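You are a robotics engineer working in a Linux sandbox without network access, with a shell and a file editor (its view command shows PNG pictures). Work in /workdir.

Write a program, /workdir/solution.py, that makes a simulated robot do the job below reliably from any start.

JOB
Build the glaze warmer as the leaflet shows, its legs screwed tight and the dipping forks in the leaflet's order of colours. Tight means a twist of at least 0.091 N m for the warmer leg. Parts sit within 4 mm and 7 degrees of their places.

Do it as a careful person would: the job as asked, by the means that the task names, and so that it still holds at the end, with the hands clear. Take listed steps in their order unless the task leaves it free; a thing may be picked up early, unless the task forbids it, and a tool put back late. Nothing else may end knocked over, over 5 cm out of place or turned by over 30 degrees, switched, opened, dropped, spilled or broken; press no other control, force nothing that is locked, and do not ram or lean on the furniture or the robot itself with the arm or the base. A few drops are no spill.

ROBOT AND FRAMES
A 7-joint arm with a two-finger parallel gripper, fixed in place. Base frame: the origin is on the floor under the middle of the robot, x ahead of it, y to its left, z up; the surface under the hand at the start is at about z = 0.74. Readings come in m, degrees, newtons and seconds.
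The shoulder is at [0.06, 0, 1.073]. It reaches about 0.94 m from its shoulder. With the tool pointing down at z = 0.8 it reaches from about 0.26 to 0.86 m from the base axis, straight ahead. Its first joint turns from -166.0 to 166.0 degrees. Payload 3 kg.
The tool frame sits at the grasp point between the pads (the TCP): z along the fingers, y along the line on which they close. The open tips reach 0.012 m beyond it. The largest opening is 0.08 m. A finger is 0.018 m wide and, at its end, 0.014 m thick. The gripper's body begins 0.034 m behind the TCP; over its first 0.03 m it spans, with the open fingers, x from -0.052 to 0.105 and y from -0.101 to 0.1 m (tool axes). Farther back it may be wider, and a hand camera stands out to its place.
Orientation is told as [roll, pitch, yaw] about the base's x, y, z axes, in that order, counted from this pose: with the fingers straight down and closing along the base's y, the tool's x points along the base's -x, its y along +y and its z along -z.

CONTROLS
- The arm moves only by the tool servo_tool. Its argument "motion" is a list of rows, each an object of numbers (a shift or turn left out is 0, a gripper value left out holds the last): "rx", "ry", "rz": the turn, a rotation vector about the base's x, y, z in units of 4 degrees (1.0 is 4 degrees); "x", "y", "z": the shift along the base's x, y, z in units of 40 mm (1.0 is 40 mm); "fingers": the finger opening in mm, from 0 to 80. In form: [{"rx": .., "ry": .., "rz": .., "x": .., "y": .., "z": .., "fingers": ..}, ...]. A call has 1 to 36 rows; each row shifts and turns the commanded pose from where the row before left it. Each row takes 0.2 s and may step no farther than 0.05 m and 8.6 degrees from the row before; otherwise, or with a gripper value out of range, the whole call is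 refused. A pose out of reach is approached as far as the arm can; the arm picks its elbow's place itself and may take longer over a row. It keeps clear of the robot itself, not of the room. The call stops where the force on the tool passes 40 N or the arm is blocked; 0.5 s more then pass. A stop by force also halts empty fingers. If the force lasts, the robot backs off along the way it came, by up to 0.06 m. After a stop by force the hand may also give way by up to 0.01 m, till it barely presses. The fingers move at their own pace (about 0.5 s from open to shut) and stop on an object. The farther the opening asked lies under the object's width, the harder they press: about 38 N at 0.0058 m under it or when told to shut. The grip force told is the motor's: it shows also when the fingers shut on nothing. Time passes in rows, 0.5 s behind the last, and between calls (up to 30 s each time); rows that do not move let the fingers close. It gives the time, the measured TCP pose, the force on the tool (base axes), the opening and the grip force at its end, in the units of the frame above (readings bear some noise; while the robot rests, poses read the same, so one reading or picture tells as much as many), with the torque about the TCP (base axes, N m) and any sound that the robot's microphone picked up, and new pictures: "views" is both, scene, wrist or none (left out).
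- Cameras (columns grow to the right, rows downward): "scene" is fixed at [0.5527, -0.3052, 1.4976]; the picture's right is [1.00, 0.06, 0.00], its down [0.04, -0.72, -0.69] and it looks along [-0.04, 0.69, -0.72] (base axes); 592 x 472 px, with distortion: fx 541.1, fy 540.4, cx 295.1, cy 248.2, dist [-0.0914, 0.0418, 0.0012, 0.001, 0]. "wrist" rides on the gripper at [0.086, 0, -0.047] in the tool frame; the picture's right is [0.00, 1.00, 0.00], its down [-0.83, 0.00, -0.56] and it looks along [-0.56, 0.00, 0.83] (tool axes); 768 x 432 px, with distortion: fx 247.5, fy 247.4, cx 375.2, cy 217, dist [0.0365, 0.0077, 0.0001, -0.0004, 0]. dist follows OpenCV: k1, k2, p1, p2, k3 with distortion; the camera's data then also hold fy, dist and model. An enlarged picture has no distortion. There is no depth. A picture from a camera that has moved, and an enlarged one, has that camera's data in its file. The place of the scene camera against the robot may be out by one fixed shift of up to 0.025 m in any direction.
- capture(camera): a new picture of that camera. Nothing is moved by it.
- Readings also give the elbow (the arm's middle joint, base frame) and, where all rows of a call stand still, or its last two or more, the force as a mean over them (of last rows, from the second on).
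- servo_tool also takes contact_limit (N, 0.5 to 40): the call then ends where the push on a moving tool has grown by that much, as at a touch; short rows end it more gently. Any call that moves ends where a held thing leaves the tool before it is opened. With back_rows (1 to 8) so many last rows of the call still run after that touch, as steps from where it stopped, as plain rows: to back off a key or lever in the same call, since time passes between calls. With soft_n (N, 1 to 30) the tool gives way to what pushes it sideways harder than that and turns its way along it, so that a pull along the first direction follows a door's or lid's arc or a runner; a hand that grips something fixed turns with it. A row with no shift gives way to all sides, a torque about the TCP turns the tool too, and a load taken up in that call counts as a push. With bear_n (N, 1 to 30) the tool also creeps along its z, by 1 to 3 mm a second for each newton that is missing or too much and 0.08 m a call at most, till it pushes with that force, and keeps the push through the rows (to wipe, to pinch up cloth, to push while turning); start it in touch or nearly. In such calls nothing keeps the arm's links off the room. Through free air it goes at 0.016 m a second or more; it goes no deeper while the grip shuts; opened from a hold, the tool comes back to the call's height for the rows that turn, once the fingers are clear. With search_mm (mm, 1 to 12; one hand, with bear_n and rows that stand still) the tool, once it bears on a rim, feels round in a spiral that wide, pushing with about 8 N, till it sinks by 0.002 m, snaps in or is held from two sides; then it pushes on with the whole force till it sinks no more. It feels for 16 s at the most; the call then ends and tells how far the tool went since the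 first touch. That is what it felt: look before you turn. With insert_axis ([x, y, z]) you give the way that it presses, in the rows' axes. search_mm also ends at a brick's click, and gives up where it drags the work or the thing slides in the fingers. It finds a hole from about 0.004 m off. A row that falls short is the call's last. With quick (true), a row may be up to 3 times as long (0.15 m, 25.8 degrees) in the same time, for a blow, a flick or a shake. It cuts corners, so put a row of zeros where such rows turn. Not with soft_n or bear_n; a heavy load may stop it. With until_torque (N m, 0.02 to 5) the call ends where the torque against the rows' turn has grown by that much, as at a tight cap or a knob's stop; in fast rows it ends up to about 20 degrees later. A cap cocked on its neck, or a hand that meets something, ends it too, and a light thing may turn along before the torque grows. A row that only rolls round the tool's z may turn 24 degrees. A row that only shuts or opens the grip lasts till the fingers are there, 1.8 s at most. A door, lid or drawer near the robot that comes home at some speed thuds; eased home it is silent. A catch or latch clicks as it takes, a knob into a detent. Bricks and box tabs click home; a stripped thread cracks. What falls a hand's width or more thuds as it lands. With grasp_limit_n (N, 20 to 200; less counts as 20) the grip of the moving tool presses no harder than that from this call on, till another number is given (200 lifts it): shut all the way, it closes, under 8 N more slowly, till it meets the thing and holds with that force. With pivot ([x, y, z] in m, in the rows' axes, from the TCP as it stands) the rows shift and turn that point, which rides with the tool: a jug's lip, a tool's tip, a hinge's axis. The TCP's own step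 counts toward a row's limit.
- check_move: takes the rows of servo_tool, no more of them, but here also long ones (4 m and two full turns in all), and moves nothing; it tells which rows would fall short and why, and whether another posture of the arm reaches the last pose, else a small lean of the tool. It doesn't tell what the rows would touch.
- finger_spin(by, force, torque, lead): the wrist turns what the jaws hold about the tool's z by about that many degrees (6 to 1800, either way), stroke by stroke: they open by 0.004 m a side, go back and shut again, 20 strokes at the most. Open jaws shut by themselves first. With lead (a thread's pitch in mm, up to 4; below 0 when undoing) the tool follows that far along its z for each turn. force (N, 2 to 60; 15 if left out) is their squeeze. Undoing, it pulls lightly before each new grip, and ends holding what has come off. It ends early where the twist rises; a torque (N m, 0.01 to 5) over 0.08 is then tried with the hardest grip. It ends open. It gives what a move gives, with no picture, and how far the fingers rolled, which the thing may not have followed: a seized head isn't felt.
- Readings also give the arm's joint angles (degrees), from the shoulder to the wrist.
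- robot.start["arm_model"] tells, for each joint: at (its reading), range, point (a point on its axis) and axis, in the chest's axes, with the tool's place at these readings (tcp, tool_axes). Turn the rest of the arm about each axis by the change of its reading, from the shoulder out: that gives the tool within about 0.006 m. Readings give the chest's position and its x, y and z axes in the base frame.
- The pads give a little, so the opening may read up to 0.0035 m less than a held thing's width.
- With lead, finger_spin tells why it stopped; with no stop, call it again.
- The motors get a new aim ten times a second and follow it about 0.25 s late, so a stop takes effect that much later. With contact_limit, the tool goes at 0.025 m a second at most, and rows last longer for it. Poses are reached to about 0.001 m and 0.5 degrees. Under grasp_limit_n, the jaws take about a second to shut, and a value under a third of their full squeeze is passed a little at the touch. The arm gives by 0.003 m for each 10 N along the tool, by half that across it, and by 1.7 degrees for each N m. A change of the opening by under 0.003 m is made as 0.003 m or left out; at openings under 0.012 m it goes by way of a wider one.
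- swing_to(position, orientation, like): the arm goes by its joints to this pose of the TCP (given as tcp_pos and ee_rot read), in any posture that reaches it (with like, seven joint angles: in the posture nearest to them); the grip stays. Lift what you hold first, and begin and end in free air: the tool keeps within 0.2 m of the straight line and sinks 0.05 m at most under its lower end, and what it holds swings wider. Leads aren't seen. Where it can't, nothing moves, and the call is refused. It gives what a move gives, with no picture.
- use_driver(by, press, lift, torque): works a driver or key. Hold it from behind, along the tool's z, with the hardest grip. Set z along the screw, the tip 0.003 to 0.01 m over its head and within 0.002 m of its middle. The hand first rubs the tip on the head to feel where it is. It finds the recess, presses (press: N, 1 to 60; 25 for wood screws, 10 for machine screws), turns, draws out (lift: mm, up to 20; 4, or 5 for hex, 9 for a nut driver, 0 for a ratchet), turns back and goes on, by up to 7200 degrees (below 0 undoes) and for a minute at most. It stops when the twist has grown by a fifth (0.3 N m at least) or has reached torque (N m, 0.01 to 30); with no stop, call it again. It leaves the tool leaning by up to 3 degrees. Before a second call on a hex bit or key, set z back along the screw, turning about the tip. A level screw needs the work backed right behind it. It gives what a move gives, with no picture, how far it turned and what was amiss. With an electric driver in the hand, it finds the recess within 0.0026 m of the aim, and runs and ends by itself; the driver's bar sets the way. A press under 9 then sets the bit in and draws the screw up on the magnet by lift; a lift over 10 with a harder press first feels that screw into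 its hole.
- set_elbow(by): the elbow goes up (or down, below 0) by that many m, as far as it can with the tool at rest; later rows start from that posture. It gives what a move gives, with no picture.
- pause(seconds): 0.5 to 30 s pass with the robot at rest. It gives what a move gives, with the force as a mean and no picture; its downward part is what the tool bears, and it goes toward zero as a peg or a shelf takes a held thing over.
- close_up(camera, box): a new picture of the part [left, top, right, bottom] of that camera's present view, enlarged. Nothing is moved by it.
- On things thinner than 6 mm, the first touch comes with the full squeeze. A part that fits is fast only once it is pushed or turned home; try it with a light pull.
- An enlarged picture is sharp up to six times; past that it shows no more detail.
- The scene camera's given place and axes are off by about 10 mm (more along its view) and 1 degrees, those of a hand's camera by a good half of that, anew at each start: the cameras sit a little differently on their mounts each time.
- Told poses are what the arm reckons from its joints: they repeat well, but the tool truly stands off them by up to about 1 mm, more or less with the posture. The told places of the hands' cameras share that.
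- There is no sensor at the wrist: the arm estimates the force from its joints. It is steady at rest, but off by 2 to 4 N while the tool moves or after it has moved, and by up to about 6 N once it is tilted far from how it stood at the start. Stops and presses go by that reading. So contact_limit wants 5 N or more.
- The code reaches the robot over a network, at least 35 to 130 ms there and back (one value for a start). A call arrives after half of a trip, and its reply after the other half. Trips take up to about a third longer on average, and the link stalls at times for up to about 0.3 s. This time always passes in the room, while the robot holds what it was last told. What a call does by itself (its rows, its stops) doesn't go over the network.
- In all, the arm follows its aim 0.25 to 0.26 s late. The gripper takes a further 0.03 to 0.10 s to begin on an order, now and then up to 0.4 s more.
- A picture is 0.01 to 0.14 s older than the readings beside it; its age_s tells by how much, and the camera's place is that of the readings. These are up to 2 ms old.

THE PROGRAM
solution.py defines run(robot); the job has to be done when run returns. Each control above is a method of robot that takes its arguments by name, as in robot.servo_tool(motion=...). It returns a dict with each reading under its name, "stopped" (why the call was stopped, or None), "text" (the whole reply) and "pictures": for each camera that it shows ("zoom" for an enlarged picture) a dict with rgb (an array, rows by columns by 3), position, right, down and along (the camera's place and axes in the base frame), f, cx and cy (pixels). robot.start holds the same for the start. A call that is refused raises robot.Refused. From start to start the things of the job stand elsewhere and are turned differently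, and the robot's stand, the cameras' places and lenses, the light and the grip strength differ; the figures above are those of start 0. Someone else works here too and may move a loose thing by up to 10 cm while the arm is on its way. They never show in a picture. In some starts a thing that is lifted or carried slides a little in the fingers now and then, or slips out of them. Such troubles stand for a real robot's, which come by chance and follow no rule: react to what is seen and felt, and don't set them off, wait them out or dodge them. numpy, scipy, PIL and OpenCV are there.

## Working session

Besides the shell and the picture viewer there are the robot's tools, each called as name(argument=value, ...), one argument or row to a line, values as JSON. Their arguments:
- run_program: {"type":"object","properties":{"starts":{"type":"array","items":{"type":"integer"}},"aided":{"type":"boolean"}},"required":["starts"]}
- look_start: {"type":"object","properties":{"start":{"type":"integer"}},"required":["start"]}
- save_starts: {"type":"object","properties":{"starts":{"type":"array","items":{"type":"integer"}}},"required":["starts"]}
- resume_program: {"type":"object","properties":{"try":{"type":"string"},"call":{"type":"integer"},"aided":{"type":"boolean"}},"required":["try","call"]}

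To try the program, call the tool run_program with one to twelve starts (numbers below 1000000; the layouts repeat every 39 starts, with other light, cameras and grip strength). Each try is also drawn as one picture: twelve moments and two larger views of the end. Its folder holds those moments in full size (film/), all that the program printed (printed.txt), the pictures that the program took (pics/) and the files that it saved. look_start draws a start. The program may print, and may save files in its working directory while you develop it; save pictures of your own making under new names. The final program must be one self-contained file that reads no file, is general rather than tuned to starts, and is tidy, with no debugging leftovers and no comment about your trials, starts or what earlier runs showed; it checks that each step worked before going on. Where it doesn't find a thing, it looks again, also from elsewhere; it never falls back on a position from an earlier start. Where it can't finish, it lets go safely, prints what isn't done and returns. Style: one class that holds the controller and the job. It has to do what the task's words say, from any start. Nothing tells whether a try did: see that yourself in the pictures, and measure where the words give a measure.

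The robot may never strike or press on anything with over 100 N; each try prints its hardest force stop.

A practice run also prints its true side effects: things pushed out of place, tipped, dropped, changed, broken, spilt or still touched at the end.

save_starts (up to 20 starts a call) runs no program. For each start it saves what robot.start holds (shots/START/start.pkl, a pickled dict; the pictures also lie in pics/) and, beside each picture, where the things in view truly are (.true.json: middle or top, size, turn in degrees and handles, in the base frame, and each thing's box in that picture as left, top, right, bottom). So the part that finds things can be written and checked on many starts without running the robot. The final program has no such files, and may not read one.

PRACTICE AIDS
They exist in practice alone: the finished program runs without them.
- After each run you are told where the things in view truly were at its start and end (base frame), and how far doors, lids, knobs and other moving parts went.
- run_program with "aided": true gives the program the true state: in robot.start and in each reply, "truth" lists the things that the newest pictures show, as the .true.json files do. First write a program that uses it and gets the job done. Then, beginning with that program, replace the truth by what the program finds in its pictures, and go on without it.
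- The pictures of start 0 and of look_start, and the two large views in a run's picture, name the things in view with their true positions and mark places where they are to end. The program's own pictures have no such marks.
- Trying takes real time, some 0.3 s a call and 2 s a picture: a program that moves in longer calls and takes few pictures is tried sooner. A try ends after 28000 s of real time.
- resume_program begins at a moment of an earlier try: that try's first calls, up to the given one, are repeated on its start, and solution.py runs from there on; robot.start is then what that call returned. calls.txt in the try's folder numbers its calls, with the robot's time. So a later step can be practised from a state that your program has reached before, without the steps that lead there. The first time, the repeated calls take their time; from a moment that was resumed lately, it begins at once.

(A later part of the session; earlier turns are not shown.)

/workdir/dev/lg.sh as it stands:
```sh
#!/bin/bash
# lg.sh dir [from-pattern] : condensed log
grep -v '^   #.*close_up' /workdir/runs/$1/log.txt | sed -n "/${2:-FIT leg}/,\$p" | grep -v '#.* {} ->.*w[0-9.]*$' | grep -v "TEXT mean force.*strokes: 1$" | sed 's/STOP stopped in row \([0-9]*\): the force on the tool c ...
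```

run_program(
  starts=[116,122,99,108,87,89,101,105,115,90,124,107],
)

```text
start 116: the program ran to its end; ended at 1343 s after 577 calls; force stops 0; side effects: none; picture: runs/029_start116/film.png
truly, at the start (base frame, m): warmer base middle [0.606, 0.354, 0.758], turned -45.0 degrees; candle holder middle [0.49, 0.506, 0.759], turned -45.0 degrees; tealight middle [0.42, 0.563, 0.758], turned -62.0 degrees; wind screen middle [0.373, 0.661, 0.766], turned -12.0 degrees; top plate middle [0.528, 0.632, 0.766], turned -45.0 degrees; glaze pot middle [0.893, 0.284, 0.775], turned 127.0 degrees; glaze pot lid middle [0.702, 0.465, 0.765], turned 36.0 degrees; dip cup middle [0.782, 0.232, 0.767], turned -45.0 degrees; dip cup middle [0.878, 0.12, 0.767], turned 158.0 degrees; blue dipping fork middle [0.772, 0.107, 0.811], turned -45.0 degrees; green dipping fork middle [0.709, 0.171, 0.811], turned -45.0 degrees; yellow dipping fork middle [0.803, 0.075, 0.811], turned -45.0 degrees; pink dipping fork middle [0.74, 0.139, 0.811], turned -45.0 degrees; warmer leg middle [0.33, 0.555, 0.798], turned -45.0 degrees; warmer leg middle [0.361, 0.523, 0.798], turned -45.0 degrees; warmer leg middle [0.393, 0.491, 0.798], turned -45.0 degrees
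truly, at the end (base frame, m): warmer base middle [0.605, 0.352, 0.758], turned -45.0 degrees; top plate middle [0.581, 0.378, 0.829], turned -45.0 degrees; glaze pot middle [0.55, 0.41, 0.842], turned -45.0 degrees; glaze pot lid middle [0.568, 0.392, 0.877], turned -129.0 degrees; dip cup middle [0.644, 0.265, 0.776], turned 160.0 degrees; dip cup middle [0.694, 0.312, 0.776], turned -28.0 degrees; blue dipping fork middle [0.643, 0.305, 0.775], turned 46.0 degrees; green dipping fork middle [0.613, 0.326, 0.83], turned -48.0 degrees; yellow dipping fork middle [0.698, 0.436, 0.757], turned -85.0 degrees; pink dipping fork middle [0.686, 0.344, 0.773], turned -45.0 degrees; warmer leg middle [0.506, 0.392, 0.799], turned 23.0 degrees; warmer leg middle [0.567, 0.452, 0.799], turned -17.0 degrees; warmer leg middle [0.566, 0.33, 0.799], turned -26.0 degrees; warmer leg middle [0.627, 0.391, 0.799], turned -26.0 degrees; beech work board middle [0.645, 0.392, 0.745], turned -45.0 degrees; fork block middle [0.752, 0.119, 0.781], turned -42.0 degrees
#250 detour pot | #270 search pot | #273 pot slid [ 3. -0. -1.] [0. 4. 0.] sh0.75 lift 29 way 115 | #276 search pot | #280 search pot | #286 search pot | > pot did not go into its seat. | #289 pot slid [ 2.  2. -0.] [-0.  3. -0.] sh0.69 lift 76 way 29 | #299 search pot | #311 search pot | #323 search pot | #335 search pot | #342 detour pot | #350 pot slid [-2.  1.  0.] [-0. -3.  0.] sh0.82 lift 96 way 5 | #354 search pot | #357 pot slid [10. -0. -2.] [ 0. 15. -0.] sh0.76 lift 27 way 95 | #406 blue fork DROP (lift 91 way 210) | > blue fork can't be reached. | #452 green fork DROP (lift 92 way 36) | #487 yellow fork DROP (lift 90 way 306) | > yellow fork can't be reached. | #540 pink fork DROP (lift 89 way 236) | > pink fork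 can't be reached.

start 122: the program ran to its end; ended at 1403 s after 665 calls; force stops 0; side effects: none; picture: runs/029_start122/film.png
truly, at the start (base frame, m): warmer base middle [0.465, 0.403, 0.758], turned -38.0 degrees; candle holder middle [0.376, 0.6, 0.759], turned -43.0 degrees; tealight middle [0.319, 0.653, 0.758], turned -43.0 degrees; wind screen middle [0.244, 0.737, 0.766], turned -103.0 degrees; top plate middle [0.409, 0.727, 0.766], turned -43.0 degrees; glaze pot middle [0.77, 0.434, 0.775], turned 132.0 degrees; glaze pot lid middle [0.578, 0.537, 0.765], turned 98.0 degrees; dip cup middle [0.741, 0.313, 0.767], turned -172.0 degrees; dip cup middle [0.857, 0.34, 0.767], turned -134.0 degrees; blue dipping fork middle [0.672, 0.211, 0.811], turned -43.0 degrees; green dipping fork middle [0.607, 0.272, 0.811], turned -43.0 degrees; yellow dipping fork middle [0.705, 0.18, 0.811], turned -43.0 degrees; pink dipping fork middle [0.639, 0.241, 0.811], turned -43.0 degrees; warmer leg middle [0.214, 0.643, 0.798], turned -43.0 degrees; warmer leg middle [0.246, 0.612, 0.798], turned -43.0 degrees; warmer leg middle [0.279, 0.581, 0.798], turned -43.0 degrees
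truly, at the end (base frame, m): warmer base middle [0.465, 0.402, 0.758], turned -39.0 degrees; top plate middle [0.436, 0.425, 0.829], turned -39.0 degrees; glaze pot middle [0.401, 0.452, 0.842], turned -37.0 degrees; glaze pot lid middle [0.421, 0.437, 0.877], turned 96.0 degrees; dip cup middle [0.515, 0.319, 0.776], turned 106.0 degrees; dip cup middle [0.557, 0.372, 0.776], turned -74.0 degrees; blue dipping fork middle [0.694, 0.321, 0.757], turned -26.0 degrees; green dipping fork middle [0.591, 0.299, 0.757], turned -44.0 degrees; yellow dipping fork middle [0.656, 0.318, 0.757], turned 7.0 degrees; pink dipping fork middle [0.566, 0.343, 0.8], turned -144.0 degrees; warmer leg middle [0.415, 0.496, 0.799], turned 12.0 degrees; warmer leg middle [0.362, 0.429, 0.799], turned -19.0 degrees; warmer leg middle [0.482, 0.443, 0.799], turned -26.0 degrees; warmer leg middle [0.429, 0.375, 0.799], turned -32.0 degrees; fork block middle [0.656, 0.226, 0.781], turned -43.0 degrees; beech work board middle [0.535, 0.491, 0.745], turned -43.0 degrees
#37 search leg | #40 leg slid [-0. -0. 15.] [-0. -0.  0.] sh0.96 lift 7 way 210 | #233 detour cup | #288 lid slipped out of the fingers (lift 108 way 0) | #321 blue fork DROP (lift 91 way 122) | > blue fork can't be reached. | #363 green fork DROP (lift 92 way 77) | > green fork can't be reached. | #407 yellow fork DROP (lift 90 way 108) | > yellow fork can't be reached. | #449 pink fork DROP (lift 90 way 152) | Trying again, as not found: pink fork.

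start 99: the program ran to its end; ended at 820 s after 286 calls; force stops 0; side effects: none; picture: runs/029_start99/film.png
truly, at the start (base frame, m): warmer base middle [0.569, 0.315, 0.758], turned -45.0 degrees; candle holder middle [0.453, 0.467, 0.759], turned -45.0 degrees; tealight middle [0.245, 0.55, 0.758], turned -132.0 degrees; wind screen middle [0.339, 0.58, 0.766], turned -45.0 degrees; top plate middle [0.489, 0.593, 0.766], turned -45.0 degrees; glaze pot middle [0.898, 0.158, 0.775], turned -40.0 degrees; glaze pot lid middle [0.689, 0.372, 0.765], turned 44.0 degrees; dip cup middle [0.77, 0.207, 0.767], turned 131.0 degrees; dip cup middle [0.795, 0.101, 0.767], turned 42.0 degrees; blue dipping fork middle [0.737, 0.069, 0.811], turned -45.0 degrees; green dipping fork middle [0.674, 0.133, 0.811], turned -45.0 degrees; yellow dipping fork middle [0.769, 0.037, 0.811], turned -45.0 degrees; pink dipping fork middle [0.705, 0.101, 0.811], turned -45.0 degrees; warmer leg middle [0.292, 0.514, 0.798], turned -45.0 degrees; warmer leg middle [0.324, 0.483, 0.798], turned -45.0 degrees; warmer leg middle [0.355, 0.451, 0.798], turned -45.0 degrees
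truly, at the end (base frame, m): warmer base middle [0.569, 0.314, 0.758], turned -45.0 degrees; candle holder middle [0.53, 0.352, 0.768], turned 19.0 degrees; tealight middle [0.529, 0.352, 0.777], turned 153.0 degrees; wind screen middle [0.53, 0.352, 0.782], turned -60.0 degrees; top plate middle [0.543, 0.339, 0.829], turned -45.0 degrees; glaze pot middle [0.898, 0.158, 0.775], turned -40.0 degrees; glaze pot lid middle [0.689, 0.372, 0.765], turned 44.0 degrees; dip cup middle [0.609, 0.227, 0.776], turned 47.0 degrees; dip cup middle [0.836, 0.271, 0.777], turned -45.0 degrees; blue dipping fork middle [0.737, 0.069, 0.811], turned -45.0 degrees; green dipping fork middle [0.674, 0.133, 0.811], turned -45.0 degrees; yellow dipping fork middle [0.769, 0.037, 0.811], turned -45.0 degrees; pink dipping fork middle [0.705, 0.101, 0.811], turned -45.0 degrees; warmer leg middle [0.469, 0.352, 0.799], turned 15.0 degrees; warmer leg middle [0.53, 0.413, 0.799], turned -33.0 degrees; warmer leg middle [0.53, 0.292, 0.799], turned -43.0 degrees
#224 detour cup | #246 cup slipped out of the fingers (lift 77 way 0) | #253 detour cup | #255 cup is not where it was (lift 0 way 0) | > cup can't be reached.

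start 108: the program ran to its end; ended at 1458 s after 673 calls; force stops 0; side effects: warmer blue on the floor; picture: runs/029_start108/film.png
truly, at the start (base frame, m): warmer base middle [0.533, 0.272, 0.758], turned -45.0 degrees; candle holder middle [0.431, 0.414, 0.759], turned -73.0 degrees; tealight middle [0.363, 0.481, 0.758], turned -45.0 degrees; wind screen middle [0.305, 0.596, 0.766], turned 11.0 degrees; top plate middle [0.456, 0.551, 0.766], turned -45.0 degrees; glaze pot middle [0.801, 0.214, 0.775], turned 143.0 degrees; glaze pot lid middle [0.657, 0.397, 0.765], turned -19.0 degrees; dip cup middle [0.913, 0.152, 0.767], turned -129.0 degrees; dip cup middle [0.743, 0.108, 0.767], turned -76.0 degrees; blue dipping fork middle [0.699, 0.025, 0.811], turned -45.0 degrees; green dipping fork middle [0.636, 0.089, 0.811], turned -45.0 degrees; yellow dipping fork middle [0.731, -0.007, 0.811], turned -45.0 degrees; pink dipping fork middle [0.668, 0.057, 0.811], turned -45.0 degrees; warmer leg middle [0.258, 0.474, 0.798], turned -45.0 degrees; warmer leg middle [0.289, 0.442, 0.798], turned -45.0 degrees; warmer leg middle [0.321, 0.41, 0.798], turned -45.0 degrees
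truly, at the end (base frame, m): warmer base middle [0.531, 0.271, 0.758], turned -45.0 degrees; top plate middle [0.506, 0.297, 0.829], turned -45.0 degrees; glaze pot middle [0.474, 0.328, 0.842], turned -45.0 degrees; glaze pot lid middle [0.492, 0.31, 0.877], turned -10.0 degrees; dip cup middle [0.62, 0.231, 0.776], turned -145.0 degrees; dip cup middle [0.571, 0.183, 0.776], turned -121.0 degrees; blue dipping fork middle [0.27, 0.13, 0.007], turned -112.0 degrees; green dipping fork middle [0.595, 0.253, 0.773], turned -38.0 degrees; yellow dipping fork middle [0.691, 0.201, 0.757], turned -39.0 degrees; pink dipping fork middle [0.666, 0.124, 0.757], turned 79.0 degrees; warmer leg middle [0.432, 0.309, 0.799], turned 12.0 degrees; warmer leg middle [0.492, 0.37, 0.799], turned -22.0 degrees; warmer leg middle [0.493, 0.249, 0.799], turned -29.0 degrees; warmer leg middle [0.553, 0.31, 0.799], turned -25.0 degrees; beech work board middle [0.573, 0.311, 0.745], turned -45.0 degrees; fork block middle [0.683, 0.041, 0.781], turned -46.0 degrees
#223 detour cup | #281 lid slid [-0. -1. 12.] [ 0. -0.  0.] sh0.90 lift 121 way 0 | > lid slid too far in the fingers. | #316 blue fork DROP (lift 91 way 233) | Trying again, as not found: blue fork. | #537 green fork DROP (lift 90 way 185) | > green fork can't be reached. | #579 yellow fork DROP (lift 91 way 230) | > yellow fork can't be reached. | #619 pink fork slipped out of the fingers (lift 89 way 1) | #637 pink fork slid [ 0. -1. 11.] [0. 0. 0.] sh0.98 lift 79 way 0 | #638 pink fork DROP (lift 90 way 102) | > pink fork can't be reached.

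start 87: the program ran to its end; ended at 1618 s after 726 calls; force stops 0; side effects: warmer pink on the floor; picture: runs/029_start87/film.png
truly, at the start (base frame, m): warmer base middle [0.472, 0.415, 0.758], turned 135.0 degrees; candle holder middle [0.257, 0.753, 0.759], turned -45.0 degrees; tealight middle [0.32, 0.803, 0.758], turned 130.0 degrees; wind screen middle [0.308, 0.684, 0.766], turned -12.0 degrees; top plate middle [0.421, 0.739, 0.766], turned -47.0 degrees; glaze pot middle [0.822, 0.351, 0.775], turned 36.0 degrees; glaze pot lid middle [0.59, 0.583, 0.765], turned 140.0 degrees; dip cup middle [0.675, 0.326, 0.767], turned -47.0 degrees; dip cup middle [0.734, 0.261, 0.767], turned -47.0 degrees; blue dipping fork middle [0.653, 0.208, 0.811], turned -47.0 degrees; green dipping fork middle [0.591, 0.274, 0.811], turned -47.0 degrees; yellow dipping fork middle [0.684, 0.176, 0.811], turned -47.0 degrees; pink dipping fork middle [0.622, 0.241, 0.811], turned -47.0 degrees; warmer leg middle [0.221, 0.667, 0.798], turned -47.0 degrees; warmer leg middle [0.252, 0.634, 0.798], turned -47.0 degrees; warmer leg middle [0.283, 0.601, 0.798], turned -47.0 degrees
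truly, at the end (base frame, m): warmer base middle [0.472, 0.413, 0.758], turned 135.0 degrees; wind screen middle [0.51, 0.374, 0.782], turned -38.0 degrees; top plate middle [0.498, 0.388, 0.829], turned 134.0 degrees; glaze pot middle [0.528, 0.356, 0.842], turned 134.0 degrees; glaze pot lid middle [0.511, 0.373, 0.877], turned 125.0 degrees; dip cup middle [0.433, 0.501, 0.776], turned 48.0 degrees; dip cup middle [0.385, 0.454, 0.776], turned 118.0 degrees; blue dipping fork middle [0.675, 0.241, 0.757], turned -132.0 degrees; yellow dipping fork middle [0.693, 0.259, 0.758], turned 4.0 degrees; warmer leg middle [0.45, 0.374, 0.799], turned -2.0 degrees; warmer leg middle [0.51, 0.313, 0.799], turned -108.0 degrees; warmer leg middle [0.572, 0.374, 0.799], turned -64.0 degrees; fork block middle [0.638, 0.225, 0.781], turned -47.0 degrees; beech work board middle [0.533, 0.497, 0.745], turned -47.0 degrees
#225 detour tealight | #324 detour pot | #381 blue fork DROP (lift 96 way 75) | > blue fork can't be reached. | #425 green fork DROP (lift 101 way 168) | #444 green fork slid [ 2. -0. -3.] [-1.  3. -0.] sh0.98 lift 175 way 0 | #446 green fork slid [ 3. -0.  0.] [-0.  2. -0.] sh0.91 lift 94 way 211 | #454 green fork slid [ 4. -0. -2.] [0. 2. 0.] sh0.98 lift 25 way 208 | #467 yellow fork DROP (lift 137 way 110) | > yellow fork can't be reached. | #509 pink fork DROP (lift 129 way 67) | Trying again, as not found: pink fork.

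start 89: the program ran to its end; ended at 1659 s after 848 calls; force stops 0; side effects: warmer blue on the floor; picture: runs/029_start89/film.png
truly, at the start (base frame, m): warmer base middle [0.561, 0.381, 0.758], turned -46.0 degrees; candle holder middle [0.448, 0.536, 0.759], turned -46.0 degrees; tealight middle [0.359, 0.621, 0.758], turned 42.0 degrees; wind screen middle [0.304, 0.685, 0.766], turned -32.0 degrees; top plate middle [0.487, 0.661, 0.766], turned -46.0 degrees; glaze pot middle [0.915, 0.294, 0.775], turned 158.0 degrees; glaze pot lid middle [0.69, 0.456, 0.765], turned 33.0 degrees; dip cup middle [0.735, 0.257, 0.767], turned -46.0 degrees; dip cup middle [0.784, 0.196, 0.767], turned -11.0 degrees; blue dipping fork middle [0.724, 0.132, 0.811], turned -46.0 degrees; green dipping fork middle [0.662, 0.197, 0.811], turned -46.0 degrees; yellow dipping fork middle [0.755, 0.1, 0.811], turned -46.0 degrees; pink dipping fork middle [0.693, 0.164, 0.811], turned -46.0 degrees; warmer leg middle [0.288, 0.587, 0.798], turned -46.0 degrees; warmer leg middle [0.319, 0.554, 0.798], turned -46.0 degrees; warmer leg middle [0.35, 0.522, 0.798], turned -46.0 degrees
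truly, at the end (base frame, m): warmer base middle [0.56, 0.38, 0.758], turned -46.0 degrees; top plate middle [0.534, 0.406, 0.829], turned -46.0 degrees; glaze pot middle [0.503, 0.437, 0.842], turned -46.0 degrees; glaze pot lid middle [0.52, 0.42, 0.877], turned 7.0 degrees; dip cup middle [0.599, 0.293, 0.776], turned 158.0 degrees; dip cup middle [0.647, 0.34, 0.776], turned -37.0 degrees; green dipping fork middle [0.603, 0.332, 0.789], turned -41.0 degrees; yellow dipping fork middle [0.742, 0.191, 0.757], turned 25.0 degrees; pink dipping fork middle [0.65, 0.363, 0.802], turned 49.0 degrees; warmer leg middle [0.461, 0.421, 0.799], turned 13.0 degrees; warmer leg middle [0.522, 0.481, 0.799], turned -18.0 degrees; warmer leg middle [0.582, 0.419, 0.799], turned -24.0 degrees; fork block middle [0.708, 0.148, 0.781], turned -46.0 degrees; beech work board middle [0.601, 0.419, 0.745], turned -46.0 degrees
#176 search tealight | #181 search tealight | #251 detour pot | #308 blue fork DROP (lift 91 way 149) | #337 search blue fork | #339 blue fork slid [  9.  -1. -17.] [ 1. 13.  0.] sh0.96 lift 22 way 194 | #342 doubt blue fork 0.21 5 | #342 doubt blue fork 0.27 6 | #345 doubt blue fork 0.12 3 | #345 doubt blue fork 0.16 10 | #347 doubt blue fork 0.31 3 | #347 doubt blue fork 0.27 11 | #349 doubt blue fork 0.25 3 | #349 doubt blue fork 0.27 2 | #349 blue fork is not seen in its seat (lift 26 way 217) | Trying again, as not found: blue fork. | #540 green fork DROP (lift 91 way 174) | > green fork can't be reached. | #582 yellow fork DROP (lift 90 way 109) | > yellow fork can't be reached. | #624 pink fork DROP (lift 90 way 180) | Trying again, as not found: pink fork.

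start 101: the program ran to its end; ended at 1356 s after 632 calls; force stops 0; side effects: none; picture: runs/029_start101/film.png
truly, at the start (base frame, m): warmer base middle [0.569, 0.315, 0.758], turned -45.0 degrees; candle holder middle [0.453, 0.467, 0.759], turned -45.0 degrees; tealight middle [0.397, 0.522, 0.758], turned -45.0 degrees; wind screen middle [0.301, 0.601, 0.766], turned 57.0 degrees; top plate middle [0.489, 0.593, 0.766], turned -45.0 degrees; glaze pot middle [0.873, 0.216, 0.775], turned -45.0 degrees; glaze pot lid middle [0.681, 0.398, 0.765], turned 153.0 degrees; dip cup middle [0.766, 0.214, 0.767], turned -134.0 degrees; dip cup middle [0.804, 0.103, 0.767], turned 20.0 degrees; blue dipping fork middle [0.737, 0.069, 0.811], turned -45.0 degrees; green dipping fork middle [0.674, 0.133, 0.811], turned -45.0 degrees; yellow dipping fork middle [0.769, 0.037, 0.811], turned -45.0 degrees; pink dipping fork middle [0.705, 0.101, 0.811], turned -45.0 degrees; warmer leg middle [0.292, 0.514, 0.798], turned -45.0 degrees; warmer leg middle [0.324, 0.483, 0.798], turned -45.0 degrees; warmer leg middle [0.355, 0.451, 0.798], turned -45.0 degrees
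truly, at the end (base frame, m): warmer base middle [0.569, 0.314, 0.758], turned -45.0 degrees; top plate middle [0.544, 0.34, 0.829], turned -44.0 degrees; glaze pot middle [0.512, 0.371, 0.842], turned -44.0 degrees; glaze pot lid middle [0.529, 0.353, 0.877], turned 8.0 degrees; dip cup middle [0.608, 0.227, 0.776], turned 140.0 degrees; dip cup middle [0.658, 0.274, 0.776], turned 6.0 degrees; blue dipping fork middle [0.614, 0.302, 0.773], turned -56.0 degrees; green dipping fork middle [0.577, 0.289, 0.83], turned -18.0 degrees; yellow dipping fork middle [0.727, 0.249, 0.757], turned -31.0 degrees; pink dipping fork middle [0.688, 0.202, 0.765], turned -95.0 degrees; warmer leg middle [0.469, 0.353, 0.799], turned 9.0 degrees; warmer leg middle [0.53, 0.414, 0.799], turned -20.0 degrees; warmer leg middle [0.53, 0.292, 0.799], turned -26.0 degrees; warmer leg middle [0.591, 0.353, 0.799], turned -42.0 degrees; beech work board middle [0.608, 0.353, 0.745], turned -45.0 degrees; fork block middle [0.721, 0.085, 0.781], turned -45.0 degrees
#290 blue fork DROP (lift 90 way 233) | Trying again, as not found: blue fork. | #517 green fork DROP (lift 92 way 36) | #540 search green fork | #553 yellow fork DROP (lift 91 way 230) | > yellow fork can't be reached. | #595 pink fork DROP (lift 91 way 142) | > pink fork can't be reached.

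start 105: the program ran to its end; ended at 1431 s after 657 calls; force stops 0; side effects: none; picture: runs/029_start105/film.png
truly, at the start (base frame, m): warmer base middle [0.534, 0.421, 0.758], turned -45.0 degrees; candle holder middle [0.375, 0.621, 0.759], turned -8.0 degrees; tealight middle [0.365, 0.775, 0.758], turned -14.0 degrees; wind screen middle [0.278, 0.713, 0.766], turned 45.0 degrees; top plate middle [0.454, 0.699, 0.766], turned -45.0 degrees; glaze pot middle [0.878, 0.342, 0.775], turned 150.0 degrees; glaze pot lid middle [0.656, 0.508, 0.765], turned 36.0 degrees; dip cup middle [0.755, 0.313, 0.767], turned 73.0 degrees; dip cup middle [0.817, 0.17, 0.767], turned -149.0 degrees; blue dipping fork middle [0.702, 0.175, 0.811], turned -45.0 degrees; green dipping fork middle [0.638, 0.239, 0.811], turned -45.0 degrees; yellow dipping fork middle [0.734, 0.143, 0.811], turned -45.0 degrees; pink dipping fork middle [0.67, 0.207, 0.811], turned -45.0 degrees; warmer leg middle [0.256, 0.62, 0.798], turned -45.0 degrees; warmer leg middle [0.288, 0.589, 0.798], turned -45.0 degrees; warmer leg middle [0.32, 0.557, 0.798], turned -45.0 degrees
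truly, at the end (base frame, m): warmer base middle [0.533, 0.419, 0.758], turned -44.0 degrees; top plate middle [0.507, 0.444, 0.829], turned -45.0 degrees; glaze pot middle [0.476, 0.475, 0.842], turned -45.0 degrees; glaze pot lid middle [0.493, 0.457, 0.877], turned 11.0 degrees; dip cup middle [0.573, 0.333, 0.776], turned -71.0 degrees; dip cup middle [0.621, 0.381, 0.776], turned -23.0 degrees; blue dipping fork middle [0.736, 0.252, 0.757], turned -172.0 degrees; green dipping fork middle [0.539, 0.392, 0.83], turned 15.0 degrees; yellow dipping fork middle [0.686, 0.274, 0.757], turned 15.0 degrees; pink dipping fork middle [0.622, 0.404, 0.803], turned 66.0 degrees; warmer leg middle [0.433, 0.457, 0.799], turned 24.0 degrees; warmer leg middle [0.493, 0.519, 0.799], turned -7.0 degrees; warmer leg middle [0.555, 0.459, 0.799], turned -17.0 degrees; fork block middle [0.686, 0.191, 0.781], turned -45.0 degrees; beech work board middle [0.573, 0.46, 0.745], turned -45.0 degrees
#161 detour tealight | #261 detour pot | #319 blue fork DROP (lift 91 way 90) | > blue fork can't be reached. | #361 green fork DROP (lift 91 way 29) | #399 yellow fork DROP (lift 90 way 146) | > yellow fork can't be reached. | #441 pink fork DROP (lift 90 way 178) | Trying again, as not found: pink fork.

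start 115: the program ran to its end; ended at 1703 s after 831 calls; force stops 0; side effects: warmer blue on the floor; picture: runs/029_start115/film.png
truly, at the start (base frame, m): warmer base middle [0.561, 0.301, 0.758], turned -46.0 degrees; candle holder middle [0.393, 0.505, 0.759], turned 106.0 degrees; tealight middle [0.3, 0.577, 0.758], turned 35.0 degrees; wind screen middle [0.341, 0.641, 0.766], turned -72.0 degrees; top plate middle [0.486, 0.58, 0.766], turned -46.0 degrees; glaze pot middle [0.929, 0.187, 0.775], turned -69.0 degrees; glaze pot lid middle [0.622, 0.465, 0.765], turned 141.0 degrees; dip cup middle [0.701, 0.178, 0.767], turned 16.0 degrees; dip cup middle [0.774, 0.113, 0.767], turned -6.0 degrees; blue dipping fork middle [0.723, 0.052, 0.811], turned -46.0 degrees; green dipping fork middle [0.661, 0.117, 0.811], turned -46.0 degrees; yellow dipping fork middle [0.754, 0.019, 0.811], turned -46.0 degrees; pink dipping fork middle [0.692, 0.084, 0.811], turned -46.0 degrees; warmer leg middle [0.287, 0.506, 0.798], turned -46.0 degrees; warmer leg middle [0.318, 0.474, 0.798], turned -46.0 degrees; warmer leg middle [0.349, 0.441, 0.798], turned -46.0 degrees
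truly, at the end (base frame, m): warmer base middle [0.561, 0.299, 0.758], turned -46.0 degrees; top plate middle [0.536, 0.325, 0.829], turned -46.0 degrees; glaze pot middle [0.506, 0.357, 0.842], turned -47.0 degrees; glaze pot lid middle [0.524, 0.337, 0.877], turned 164.0 degrees; dip cup middle [0.599, 0.211, 0.776], turned -79.0 degrees; dip cup middle [0.648, 0.259, 0.776], turned -21.0 degrees; blue dipping fork middle [0.444, 0.041, 0.007], turned -25.0 degrees; green dipping fork middle [0.581, 0.196, 0.803], turned -153.0 degrees; yellow dipping fork middle [0.804, 0.286, 0.757], turned 43.0 degrees; pink dipping fork middle [0.738, 0.244, 0.757], turned 152.0 degrees; warmer leg middle [0.462, 0.34, 0.799], turned 11.0 degrees; warmer leg middle [0.524, 0.399, 0.799], turned -21.0 degrees; warmer leg middle [0.522, 0.278, 0.799], turned -30.0 degrees; warmer leg middle [0.584, 0.338, 0.799], turned -25.0 degrees; beech work board middle [0.6, 0.339, 0.745], turned -46.0 degrees; fork block middle [0.708, 0.068, 0.781], turned -46.0 degrees
#233 cup slid [ 0. -0.  5.] [-0. -0. -0.] sh0.62 lift 72 way 1 | #242 detour pot | #297 blue fork slid [-1.  1.  8.] [-0. -0.  0.] sh0.90 lift 82 way 1 | #298 blue fork DROP (lift 90 way 239) | Trying again, as not found: blue fork. | #525 green fork DROP (lift 91 way 72) | Trying again, as not found: green fork. | #752 yellow fork DROP (lift 90 way 269) | > yellow fork can't be reached. | #794 pink fork DROP (lift 90 way 142) | > pink fork can't be reached.

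start 90: the program ran to its end; ended at 1170 s after 464 calls; force stops 0; side effects: none; picture: runs/029_start90/film.png
truly, at the start (base frame, m): warmer base middle [0.499, 0.456, 0.758], turned -45.0 degrees; candle holder middle [0.246, 0.727, 0.759], turned 83.0 degrees; tealight middle [0.343, 0.622, 0.758], turned 123.0 degrees; wind screen middle [0.284, 0.797, 0.766], turned -47.0 degrees; top plate middle [0.419, 0.734, 0.766], turned -45.0 degrees; glaze pot middle [0.775, 0.423, 0.775], turned -62.0 degrees; glaze pot lid middle [0.59, 0.591, 0.765], turned 29.0 degrees; dip cup middle [0.675, 0.336, 0.767], turned -45.0 degrees; dip cup middle [0.757, 0.238, 0.767], turned 71.0 degrees; blue dipping fork middle [0.666, 0.21, 0.811], turned -45.0 degrees; green dipping fork middle [0.603, 0.274, 0.811], turned -45.0 degrees; yellow dipping fork middle [0.698, 0.179, 0.811], turned -45.0 degrees; pink dipping fork middle [0.635, 0.242, 0.811], turned -45.0 degrees; warmer leg middle [0.221, 0.656, 0.798], turned -45.0 degrees; warmer leg middle [0.253, 0.624, 0.798], turned -45.0 degrees; warmer leg middle [0.285, 0.592, 0.798], turned -45.0 degrees
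truly, at the end (base frame, m): warmer base middle [0.499, 0.455, 0.758], turned -45.0 degrees; top plate middle [0.473, 0.481, 0.829], turned -45.0 degrees; glaze pot middle [0.443, 0.513, 0.842], turned -46.0 degrees; glaze pot lid middle [0.46, 0.494, 0.877], turned -129.0 degrees; dip cup middle [0.538, 0.367, 0.776], turned 170.0 degrees; dip cup middle [0.587, 0.415, 0.776], turned -3.0 degrees; blue dipping fork middle [0.636, 0.326, 0.757], turned -123.0 degrees; green dipping fork middle [0.612, 0.357, 0.763], turned -35.0 degrees; yellow dipping fork middle [0.664, 0.341, 0.758], turned 174.0 degrees; pink dipping fork middle [0.595, 0.481, 0.765], turned -130.0 degrees; warmer leg middle [0.399, 0.493, 0.799], turned 10.0 degrees; warmer leg middle [0.459, 0.554, 0.799], turned -6.0 degrees; warmer leg middle [0.46, 0.433, 0.799], turned -14.0 degrees; warmer leg middle [0.52, 0.494, 0.799], turned -27.0 degrees; beech work board middle [0.538, 0.495, 0.745], turned -45.0 degrees; fork block middle [0.651, 0.226, 0.781], turned -45.0 degrees
#180 detour screen | #301 blue fork DROP (lift 91 way 197) | > blue fork can't be reached. | #343 green fork DROP (lift 90 way 65) | > green fork can't be reached. | #385 yellow fork DROP (lift 90 way 171) | > yellow fork can't be reached. | #427 pink fork DROP (lift 90 way 243) | > pink fork can't be reached.

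start 124: the program ran to its end; ended at 1187 s after 485 calls; force stops 0; side effects: none; picture: runs/029_start124/film.png
truly, at the start (base frame, m): warmer base middle [0.625, 0.02, 0.758], turned -90.0 degrees; candle holder middle [0.66, 0.22, 0.759], turned -179.0 degrees; tealight middle [0.65, 0.288, 0.758], turned -90.0 degrees; wind screen middle [0.65, 0.385, 0.766], turned -111.0 degrees; top plate middle [0.765, 0.273, 0.766], turned -90.0 degrees; glaze pot middle [0.787, -0.25, 0.775], turned -117.0 degrees; glaze pot lid middle [0.761, 0.101, 0.765], turned -154.0 degrees; dip cup middle [0.665, -0.19, 0.767], turned -90.0 degrees; dip cup middle [0.665, -0.29, 0.767], turned -90.0 degrees; blue dipping fork middle [0.57, -0.273, 0.811], turned -90.0 degrees; green dipping fork middle [0.57, -0.183, 0.811], turned -90.0 degrees; yellow dipping fork middle [0.57, -0.318, 0.811], turned -90.0 degrees; pink dipping fork middle [0.57, -0.228, 0.811], turned -90.0 degrees; warmer leg middle [0.57, 0.358, 0.798], turned -90.0 degrees; warmer leg middle [0.57, 0.313, 0.798], turned -90.0 degrees; warmer leg middle [0.57, 0.268, 0.798], turned -90.0 degrees
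truly, at the end (base frame, m): warmer base middle [0.624, 0.019, 0.758], turned -89.0 degrees; top plate middle [0.624, 0.055, 0.829], turned -90.0 degrees; glaze pot middle [0.624, 0.1, 0.842], turned -90.0 degrees; glaze pot lid middle [0.625, 0.075, 0.877], turned 56.0 degrees; dip cup middle [0.59, -0.072, 0.776], turned -139.0 degrees; dip cup middle [0.659, -0.071, 0.776], turned -175.0 degrees; blue dipping fork middle [0.597, -0.078, 0.796], turned -133.0 degrees; green dipping fork middle [0.627, -0.017, 0.838], turned 157.0 degrees; yellow dipping fork middle [0.626, -0.189, 0.757], turned -36.0 degrees; pink dipping fork middle [0.77, -0.033, 0.757], turned 2.0 degrees; warmer leg middle [0.58, 0.116, 0.799], turned -34.0 degrees; warmer leg middle [0.666, 0.117, 0.799], turned -54.0 degrees; warmer leg middle [0.581, 0.03, 0.799], turned -61.0 degrees; warmer leg middle [0.667, 0.031, 0.799], turned -63.0 degrees; beech work board middle [0.68, 0.02, 0.745], turned -90.0 degrees; fork block middle [0.57, -0.25, 0.781], turned -90.0 degrees
#227 cup is not where it was (lift 0 way 0) | #291 blue fork DROP (lift 91 way 241) | Trying again, as not found: blue fork. | > blue fork can't be reached. | #364 green fork DROP (lift 91 way 158) | > green fork can't be reached. | #406 yellow fork DROP (lift 104 way 147) | > yellow fork can't be reached. | #448 pink fork DROP (lift 90 way 244) | > pink fork can't be reached.

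start 107: the program ran to its end; ended at 1753 s after 751 calls; force stops 0; side effects: warmer pink on the floor; picture: runs/029_start107/film.png
truly, at the start (base frame, m): warmer base middle [0.535, 0.259, 0.758], turned 136.0 degrees; candle holder middle [0.383, 0.43, 0.759], turned 138.0 degrees; tealight middle [0.355, 0.482, 0.758], turned -44.0 degrees; wind screen middle [0.313, 0.605, 0.766], turned -165.0 degrees; top plate middle [0.446, 0.554, 0.766], turned -44.0 degrees; glaze pot middle [0.914, 0.162, 0.775], turned -62.0 degrees; glaze pot lid middle [0.582, 0.415, 0.765], turned -151.0 degrees; dip cup middle [0.805, 0.063, 0.767], turned -7.0 degrees; dip cup middle [0.771, 0.231, 0.767], turned 122.0 degrees; blue dipping fork middle [0.701, 0.033, 0.811], turned -44.0 degrees; green dipping fork middle [0.637, 0.096, 0.811], turned -44.0 degrees; yellow dipping fork middle [0.733, 0.002, 0.811], turned -44.0 degrees; pink dipping fork middle [0.669, 0.065, 0.811], turned -44.0 degrees; warmer leg middle [0.25, 0.473, 0.798], turned -44.0 degrees; warmer leg middle [0.282, 0.441, 0.798], turned -44.0 degrees; warmer leg middle [0.314, 0.41, 0.798], turned -44.0 degrees
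truly, at the end (base frame, m): warmer base middle [0.534, 0.257, 0.758], turned 135.0 degrees; wind screen middle [0.573, 0.219, 0.782], turned 150.0 degrees; top plate middle [0.56, 0.232, 0.829], turned 135.0 degrees; glaze pot middle [0.591, 0.201, 0.842], turned 135.0 degrees; glaze pot lid middle [0.573, 0.219, 0.877], turned -167.0 degrees; dip cup middle [0.446, 0.295, 0.776], turned 99.0 degrees; dip cup middle [0.493, 0.345, 0.776], turned -142.0 degrees; blue dipping fork middle [0.733, 0.097, 0.757], turned 68.0 degrees; green dipping fork middle [0.546, 0.336, 0.775], turned -41.0 degrees; yellow dipping fork middle [0.656, 0.329, 0.757], turned 153.0 degrees; pink dipping fork middle [0.852, -0.016, 0.007], turned -84.0 degrees; warmer leg middle [0.512, 0.218, 0.799], turned -2.0 degrees; warmer leg middle [0.573, 0.28, 0.799], turned -44.0 degrees; warmer leg middle [0.573, 0.158, 0.799], turned -145.0 degrees; warmer leg middle [0.634, 0.219, 0.799], turned -51.0 degrees; fork block middle [0.685, 0.049, 0.781], turned -44.0 degrees
#259 search cup | #263 detour pot | #306 lid slid [0. 0. 4.] [ 0.  0. -0.] sh0.93 lift 128 way 196 | #322 blue fork DROP (lift 90 way 68) | > blue fork can't be reached. | #364 green fork DROP (lift 130 way 177) | #383 green fork slid [-5.  2.  5.] [-2. -6.  0.] sh0.94 lift 102 way 2 | #387 search green fork | #389 green fork slid [ 6. -2. -6.] [1. 6. 0.] sh0.98 lift -13 way 143 | #391 green fork slid [-4. -1.  3.] [ 0. -3. -0.] sh0.96 lift 9 way 130 | #395 search green fork | #397 green fork slid [ 3. -2. -4.] [1. 3. 0.] sh0.96 lift -10 way 138 | #403 search green fork | #405 green fork slid [ 3. -1. -3.] [1. 4. 0.] sh0.95 lift -11 way 138 | #413 search green fork | #415 green fork slid [ 2.  1. -4.] [-0.  3. -0.] sh0.96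 lift -6 way 138 | > green fork did not go into its seat. | #417 green fork slid [ 4. -2. -3.] [-0.  6.  0.] sh0.83 lift 74 way 3 | #440 green fork slid [ 4.  1. -3.] [-
```

```bash
cd /workdir; dev/lg.sh 029_start99 "detour cup" 190 | head -48; echo; dev/lg.sh 029_start116 "detour pot" 190 | head -42
```

```text
!!detour cup from [796.6 100.8 748. ] yaw 0.0 lean 0.0 to [804.2 238.6 749.2] yaw -30.0 lean 0.0 pick [ 50. -10. 0.] put [ 20. -10. 0.] at z 34 odd 0 w 54
 take cup at [796.6 100.8 748. ] yaw 0.0 lean 0.0
 settle cup share 0.96 shift [-0.11 -0.34 1.3 ]
 #229 t730 sv 6 {'cl': 8} -> [795.9 100.3 782.9] [0.1, -9.8, 49.8] F[-0.5, -0.7, -1.2] w63.7
 grip share 0.79 [ 4.66 -0.49 32.7 ] axis [-9.77 0.1 ]
 took True
 grip share 0.73 [ 4.72 -0.78 32.86] axis [-10.03 0.02]
 support board n 0 share 0.00 shift [0. 0. 0.] dyaw 0.00; held-seat [-0.11 0.09 23.58] lean 0.15
 goal [802.91 239.01 782.42]
 #236 t739 sv 4 {'cl': 7} -> [803.2 238.9 791.9] [-0.1, -9.9, 20.2] F[-1.0, -0.8, -1.2] w52.8
 #237 t741 sv 8 {'cl': 7} -> [803.2 239. 782.7] [0.0, -9.9, 20.2] F[-1.1, 0.1, 1.5] w52.8
 plan cup 19 pick [130. 10. 0.] put [-4.89 10. 0. ] at z 34 odd 0 w 54
 take cup at [804.2 238.6 749.2] yaw -30.0 lean 0.0
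 settle cup share 1.00 shift [-0.32 0.31 -0.04]
 #243 t752 sv 6 {'cl': 8} -> [803.2 240.2 783.6] [0.2, 9.9, 129.9] F[-0.8, 0.5, -1.6] w63.7
 #246 t756 sv 3 {} -> [803.6 239.8 860.3] [0.2, 9.8, 130.3] F[-1.0, 0.1, -1.7] w0.0 STOP stopped in row 3: the held thing left the tool; the commanded pose is now the measured one
!!cup slipped out of the fingers (lift 77 way 0)
Trying again, as the cup slipped out of the fingers.
!!track_base from [531. 351.6 765.2] yaw -44.9 lean 0.0
 #250 t764 sv 19 {} -> [ 550.5 293.7 1060.4] [-0.2, 20.1, 45.1] F[-0.2, 0.9, -1.0] w79.9 J[22 17 12 95 -8 88 -9]
 settle plate share 0.98 shift [-0.3 0.37 -0.09]
 settle plate share 0.99 shift [-0. 0. -0.01]
!!base [530.7 351.9 765.2] yaw -45.1 lean 0.0
 detect cup ['[831.2 440.4 749.5] yaw 0.0 lean 0.0']
 plan cup inf None
!!detour cup from [831.2 440.4 749.5] yaw 0.0 lean 0.0 to [642.2 454.6 749.2] yaw 120.0 lean 0.0 pick [-30. -0. 30.] put [90. -0. 0.] at z 28 odd 15 w 3
 take cup at [831.2 440.4 749.5] yaw 0.0 lean 0.0
 #254 t780 sv 18 {} -> [818.4 416.7 823.4] [30.1, 0.1, -29.8] F[-1.6, -0.7, -2.6] w25.1 J[23 72 8 48 16 36 42]
 settle cup share 0.28 shift [-2.05 7.26 -1.09]
!!cup is not where it was (lift 0 way 0)
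Trying again, as the cup is not where it was.
 #256 t781 sv 1 {} -> [818.6 416.5 823.8] [30.1, 0.1, -29.9] F[-2.1, -0.6, -2.9] w33.3 J[23 72 8 48 16 36 42]
 #257 t783 sv 5 {} -> [818.3 417.3 949.8] [30.1, 0.1, -29.8] F[-0.9, -0.4, -3.5] w33.3 J[23 59 7 54 16 44 46]
!!track_base from [530.7 351.9 765.2] yaw -45.1 lean 0.0
 #258 t784 sv 4 {} -> [ 818.1 417.3 1058.8] [30.0, 0.1, -29.9] F[-0.8, 0.3, -2.8] w33.3 J[23 55 6 44 14 56 50]
 #259 t788 sv 18 {} -> [ 550.4 293.5 1061.7] [0.1, 20.0, 44.9] F[-0.1, 1.4, 0.0] w79.9 J[19 17 15 95 -8 88 -9]
 settle plate share 0.97 shift [ 0.15 -0.2 -0.31]
 settle plate share 0.97 shift [-0. -0.01 -0. ]
!!base [530.8 351.7 765.2] yaw -45.1 lean 0.0
 detect cup []
 detect cup ['[882.9 469.8 749. ] yaw 0.0 lean 0.0']
 plan cup inf None
 no detour from [882.9 469.8 749. ] yaw 0.0 lean 0.0 to None None
Trying again, as the cup can't be reached.
!!track_base from [530.8 351.7 765.2] yaw -45.1 lean 0.0
 #269 t804 sv 11 {} -> [ 550.6 293.7 1060.5] [-0.1, 20.1, 45.1] F[-0.7, 0.7, -1.2] w79.9 J[17 18 18 95 -9 88 -8]
 settle plate share 0.99 shift [-0.18 0.07 -0.18]
 settle plate share 0.99 shift [ 0. 0. -0.02]

!!detour pot from [877.1 302.3 750. ] yaw 127.8 lean 0.0 to [783.9 239.4 749.7] yaw 30.0 lean 0.0 pick [112.78 -0. -20. ] put [15. -0. 0.] at z 44 odd 15 w 3
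 take pot at [877.1 302.3 750. ] yaw 127.8 lean 0.0
 settle pot share 0.89 shift [-0.38 1.26 0.15]
 #254 t765 sv 3 {} -> [844.6 287. 839.9] [-20.0, 0.1, 118.3] F[0.7, 1.3, 1.2] w20.6 J[ 7 64 21 61 -22 38 -90]
 settle pot share 0.95 shift [-0.21 -0.02 -0.16]
 settle pot share 0.90 shift [ 0.25 -0.02 0.2 ]
 #258 t768 sv 3 {} -> [845.2 286.1 840. ] [-20.1, 0.0, 117.9] F[0.7, 0.2, 1.9] w20.6 J[ 7 64 21 61 -22 38 -90]
 settle pot share 0.94 shift [ 0.16 -0.03 -0.24]
 #260 t769 sv 2 {} -> [843.2 290.1 822.5] [-20.1, -0.1, 113.0] F[1.6, -0.2, 1.3] w20.6 J[ 9 65 18 61 -22 37 -83]
 #261 t772 sv 8 {'cl': 8} -> [842.9 289.3 793.5] [-20.0, -0.1, 112.5] F[1.3, 0.0, 2.2] w20.6 J[ 10 69 17 59 -23 35 -83]
 grip share 0.86 [ -0.48 -33.79 44.81] axis [ 0.46 -0.07]
 took True
 grip share 0.84 [ 0.63 -35.95 45.57] axis [ 0.02 -0.01]
 support board n 0 share 0.00 shift [0. 0. 0.] dyaw 0.00; held-seat [ 0.13 -2.28 30.62] lean 0.58
 grip share 0.85 [ 0.51 -35.78 45.16] axis [-0.04 0. ]
 support board n 0 share 0.00 shift [0. 0. 0.] dyaw 0.00; held-seat [-0.04 -0.16 30.45] lean 0.31
 goal [775.34 274.36 794.75]
 #270 t784 sv 4 {'cl': 7} -> [774.9 274. 819.9] [-0.4, 0.0, 14.9] F[-0.2, -1.1, 1.7] w1.9 TOUCH4
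 #271 t789 sv 2 {'bear_n': 8, 'search_mm': 3, 'insert_axis': [0, 0, -1]} -> [774. 274. 803.1] [-5.6, 7.4, 14.3] F[1.3, 1.7, 3.6] w1.9 STOP stopped in row 2: it sank and bears again, or is he
 TEXT mean force: [0.55, 0.25, 6.62] | the tool went since the first touch: [-0.0009, -0.0001, -0.0162] | stopped in row 2: it sank and bears again, or is held from two sides; the commanded 
!!pot slid [ 3. -0. -1.] [0. 4. 0.] sh0.75 lift 29 way 115
 grip share 0.75 [ 3.4 -36.1 44.42] axis [-3.87 0.42]
 support board n 0 share 0.00 shift [0. 0. 0.] dyaw 0.00; held-seat [-2.15 -0.4 29.61] lean 3.48
 grip share 0.83 [ 3.12 -36.49 44.68] axis [-3.95 0.36]
 support board n 0 share 0.00 shift [0. 0. 0.] dyaw 0.00; held-seat [ 0.97 -0.59 30.53] lean 0.16
 goal [774.53 274.39 794.77]
 #276 t795 sv 4 {'cl': 7} -> [774.9 273.2 823.9] [0.2, -3.5, 15.2] F[0.6, 1.1, -0.4] w1.9 TOUCH3
 #277 t799 sv 2 {'bear_n': 8, 'search_mm': 3, 'insert_axis': [0, 0, -1]} -> [774.6 274.1 808.3] [-4.6, 4.0, 15.1] F[1.4, -0.6, 3.0] w1.9 STOP stopped in row 2: it sank and bears again, or is
 TEXT mean force: [0.4, -0.21, 6.16] | the tool went since the first touch: [-0.0003, 0.0003, -0.0145] | stopped in row 2: it sank and bears again, or is held from two sides; the commanded p
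 grip share 0.80 [ 3.61 -35.99 44.48] axis [-4.28 0.47]
 support board n 0 share 0.00 shift [0. 0. 0.] dyaw 0.00; held-seat [ 0.18 0.65 30.71] lean 0.07
 goal [774.82 273.95 794.59]
 #280 t804 sv 4 {'cl': 7} -> [774.7 274.2 823.6] [0.0, -4.0, 15.0] F[0.4, 0.2, 1.9] w1.9 TOUCH3
 #281 t808 sv 2 {'bear_n': 8, 'search_mm': 3, 'insert_axis': [0, 0, -1]} -> [774.3 274.2 807.8] [-4.4, 3.5, 14.9] F[0.0, 0.6, 2.1] w1.9 STOP stopped in row 2: it sank and bears again, or is 
 TEXT mean force: [0.67, 0.39, 5.9] | the tool went since the first touch: [-0.0004, -0.0001, -0.015] | stopped in row 2: it sank and bears again, or is held from two sides; the commanded po
 grip share 0.81 [ 4.69 -35.96 44.98] axis [-5.72 0.23]
 support board n 0 share 0.00 shift [0. 0. 0.] dyaw 0.00; held-seat [-0.53 0.17 29.42] lean 1.14
 grip share 0.84 [ 4.5 -35.63 44.64] axis [-5.65 0.18]
 support board n 0 share 0.00 shift [0. 0. 0.] dyaw 0.00; held-seat [-0.39 0.07 30.73] lean 0.29
 goal [775.09 273.73 794.77]
 #286 t814 sv 4 {'cl': 7} -> [774.8 273.6 823. ] [-0.1, -5.0, 15.2] F[0.1, -0.1, 1.3] w2.2 TOUCH4
 #287 t832 sv 2 {'bear_n': 8, 'search_mm': 3, 'insert_axis': [0, 0, -1]} -> [773. 274.5 804.3] [-5.2, 1.9, 14.7] F[2.5, -0.1, 2.4] w2.2 STOP stopped in row 2: it sank and bears again, or is 
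```

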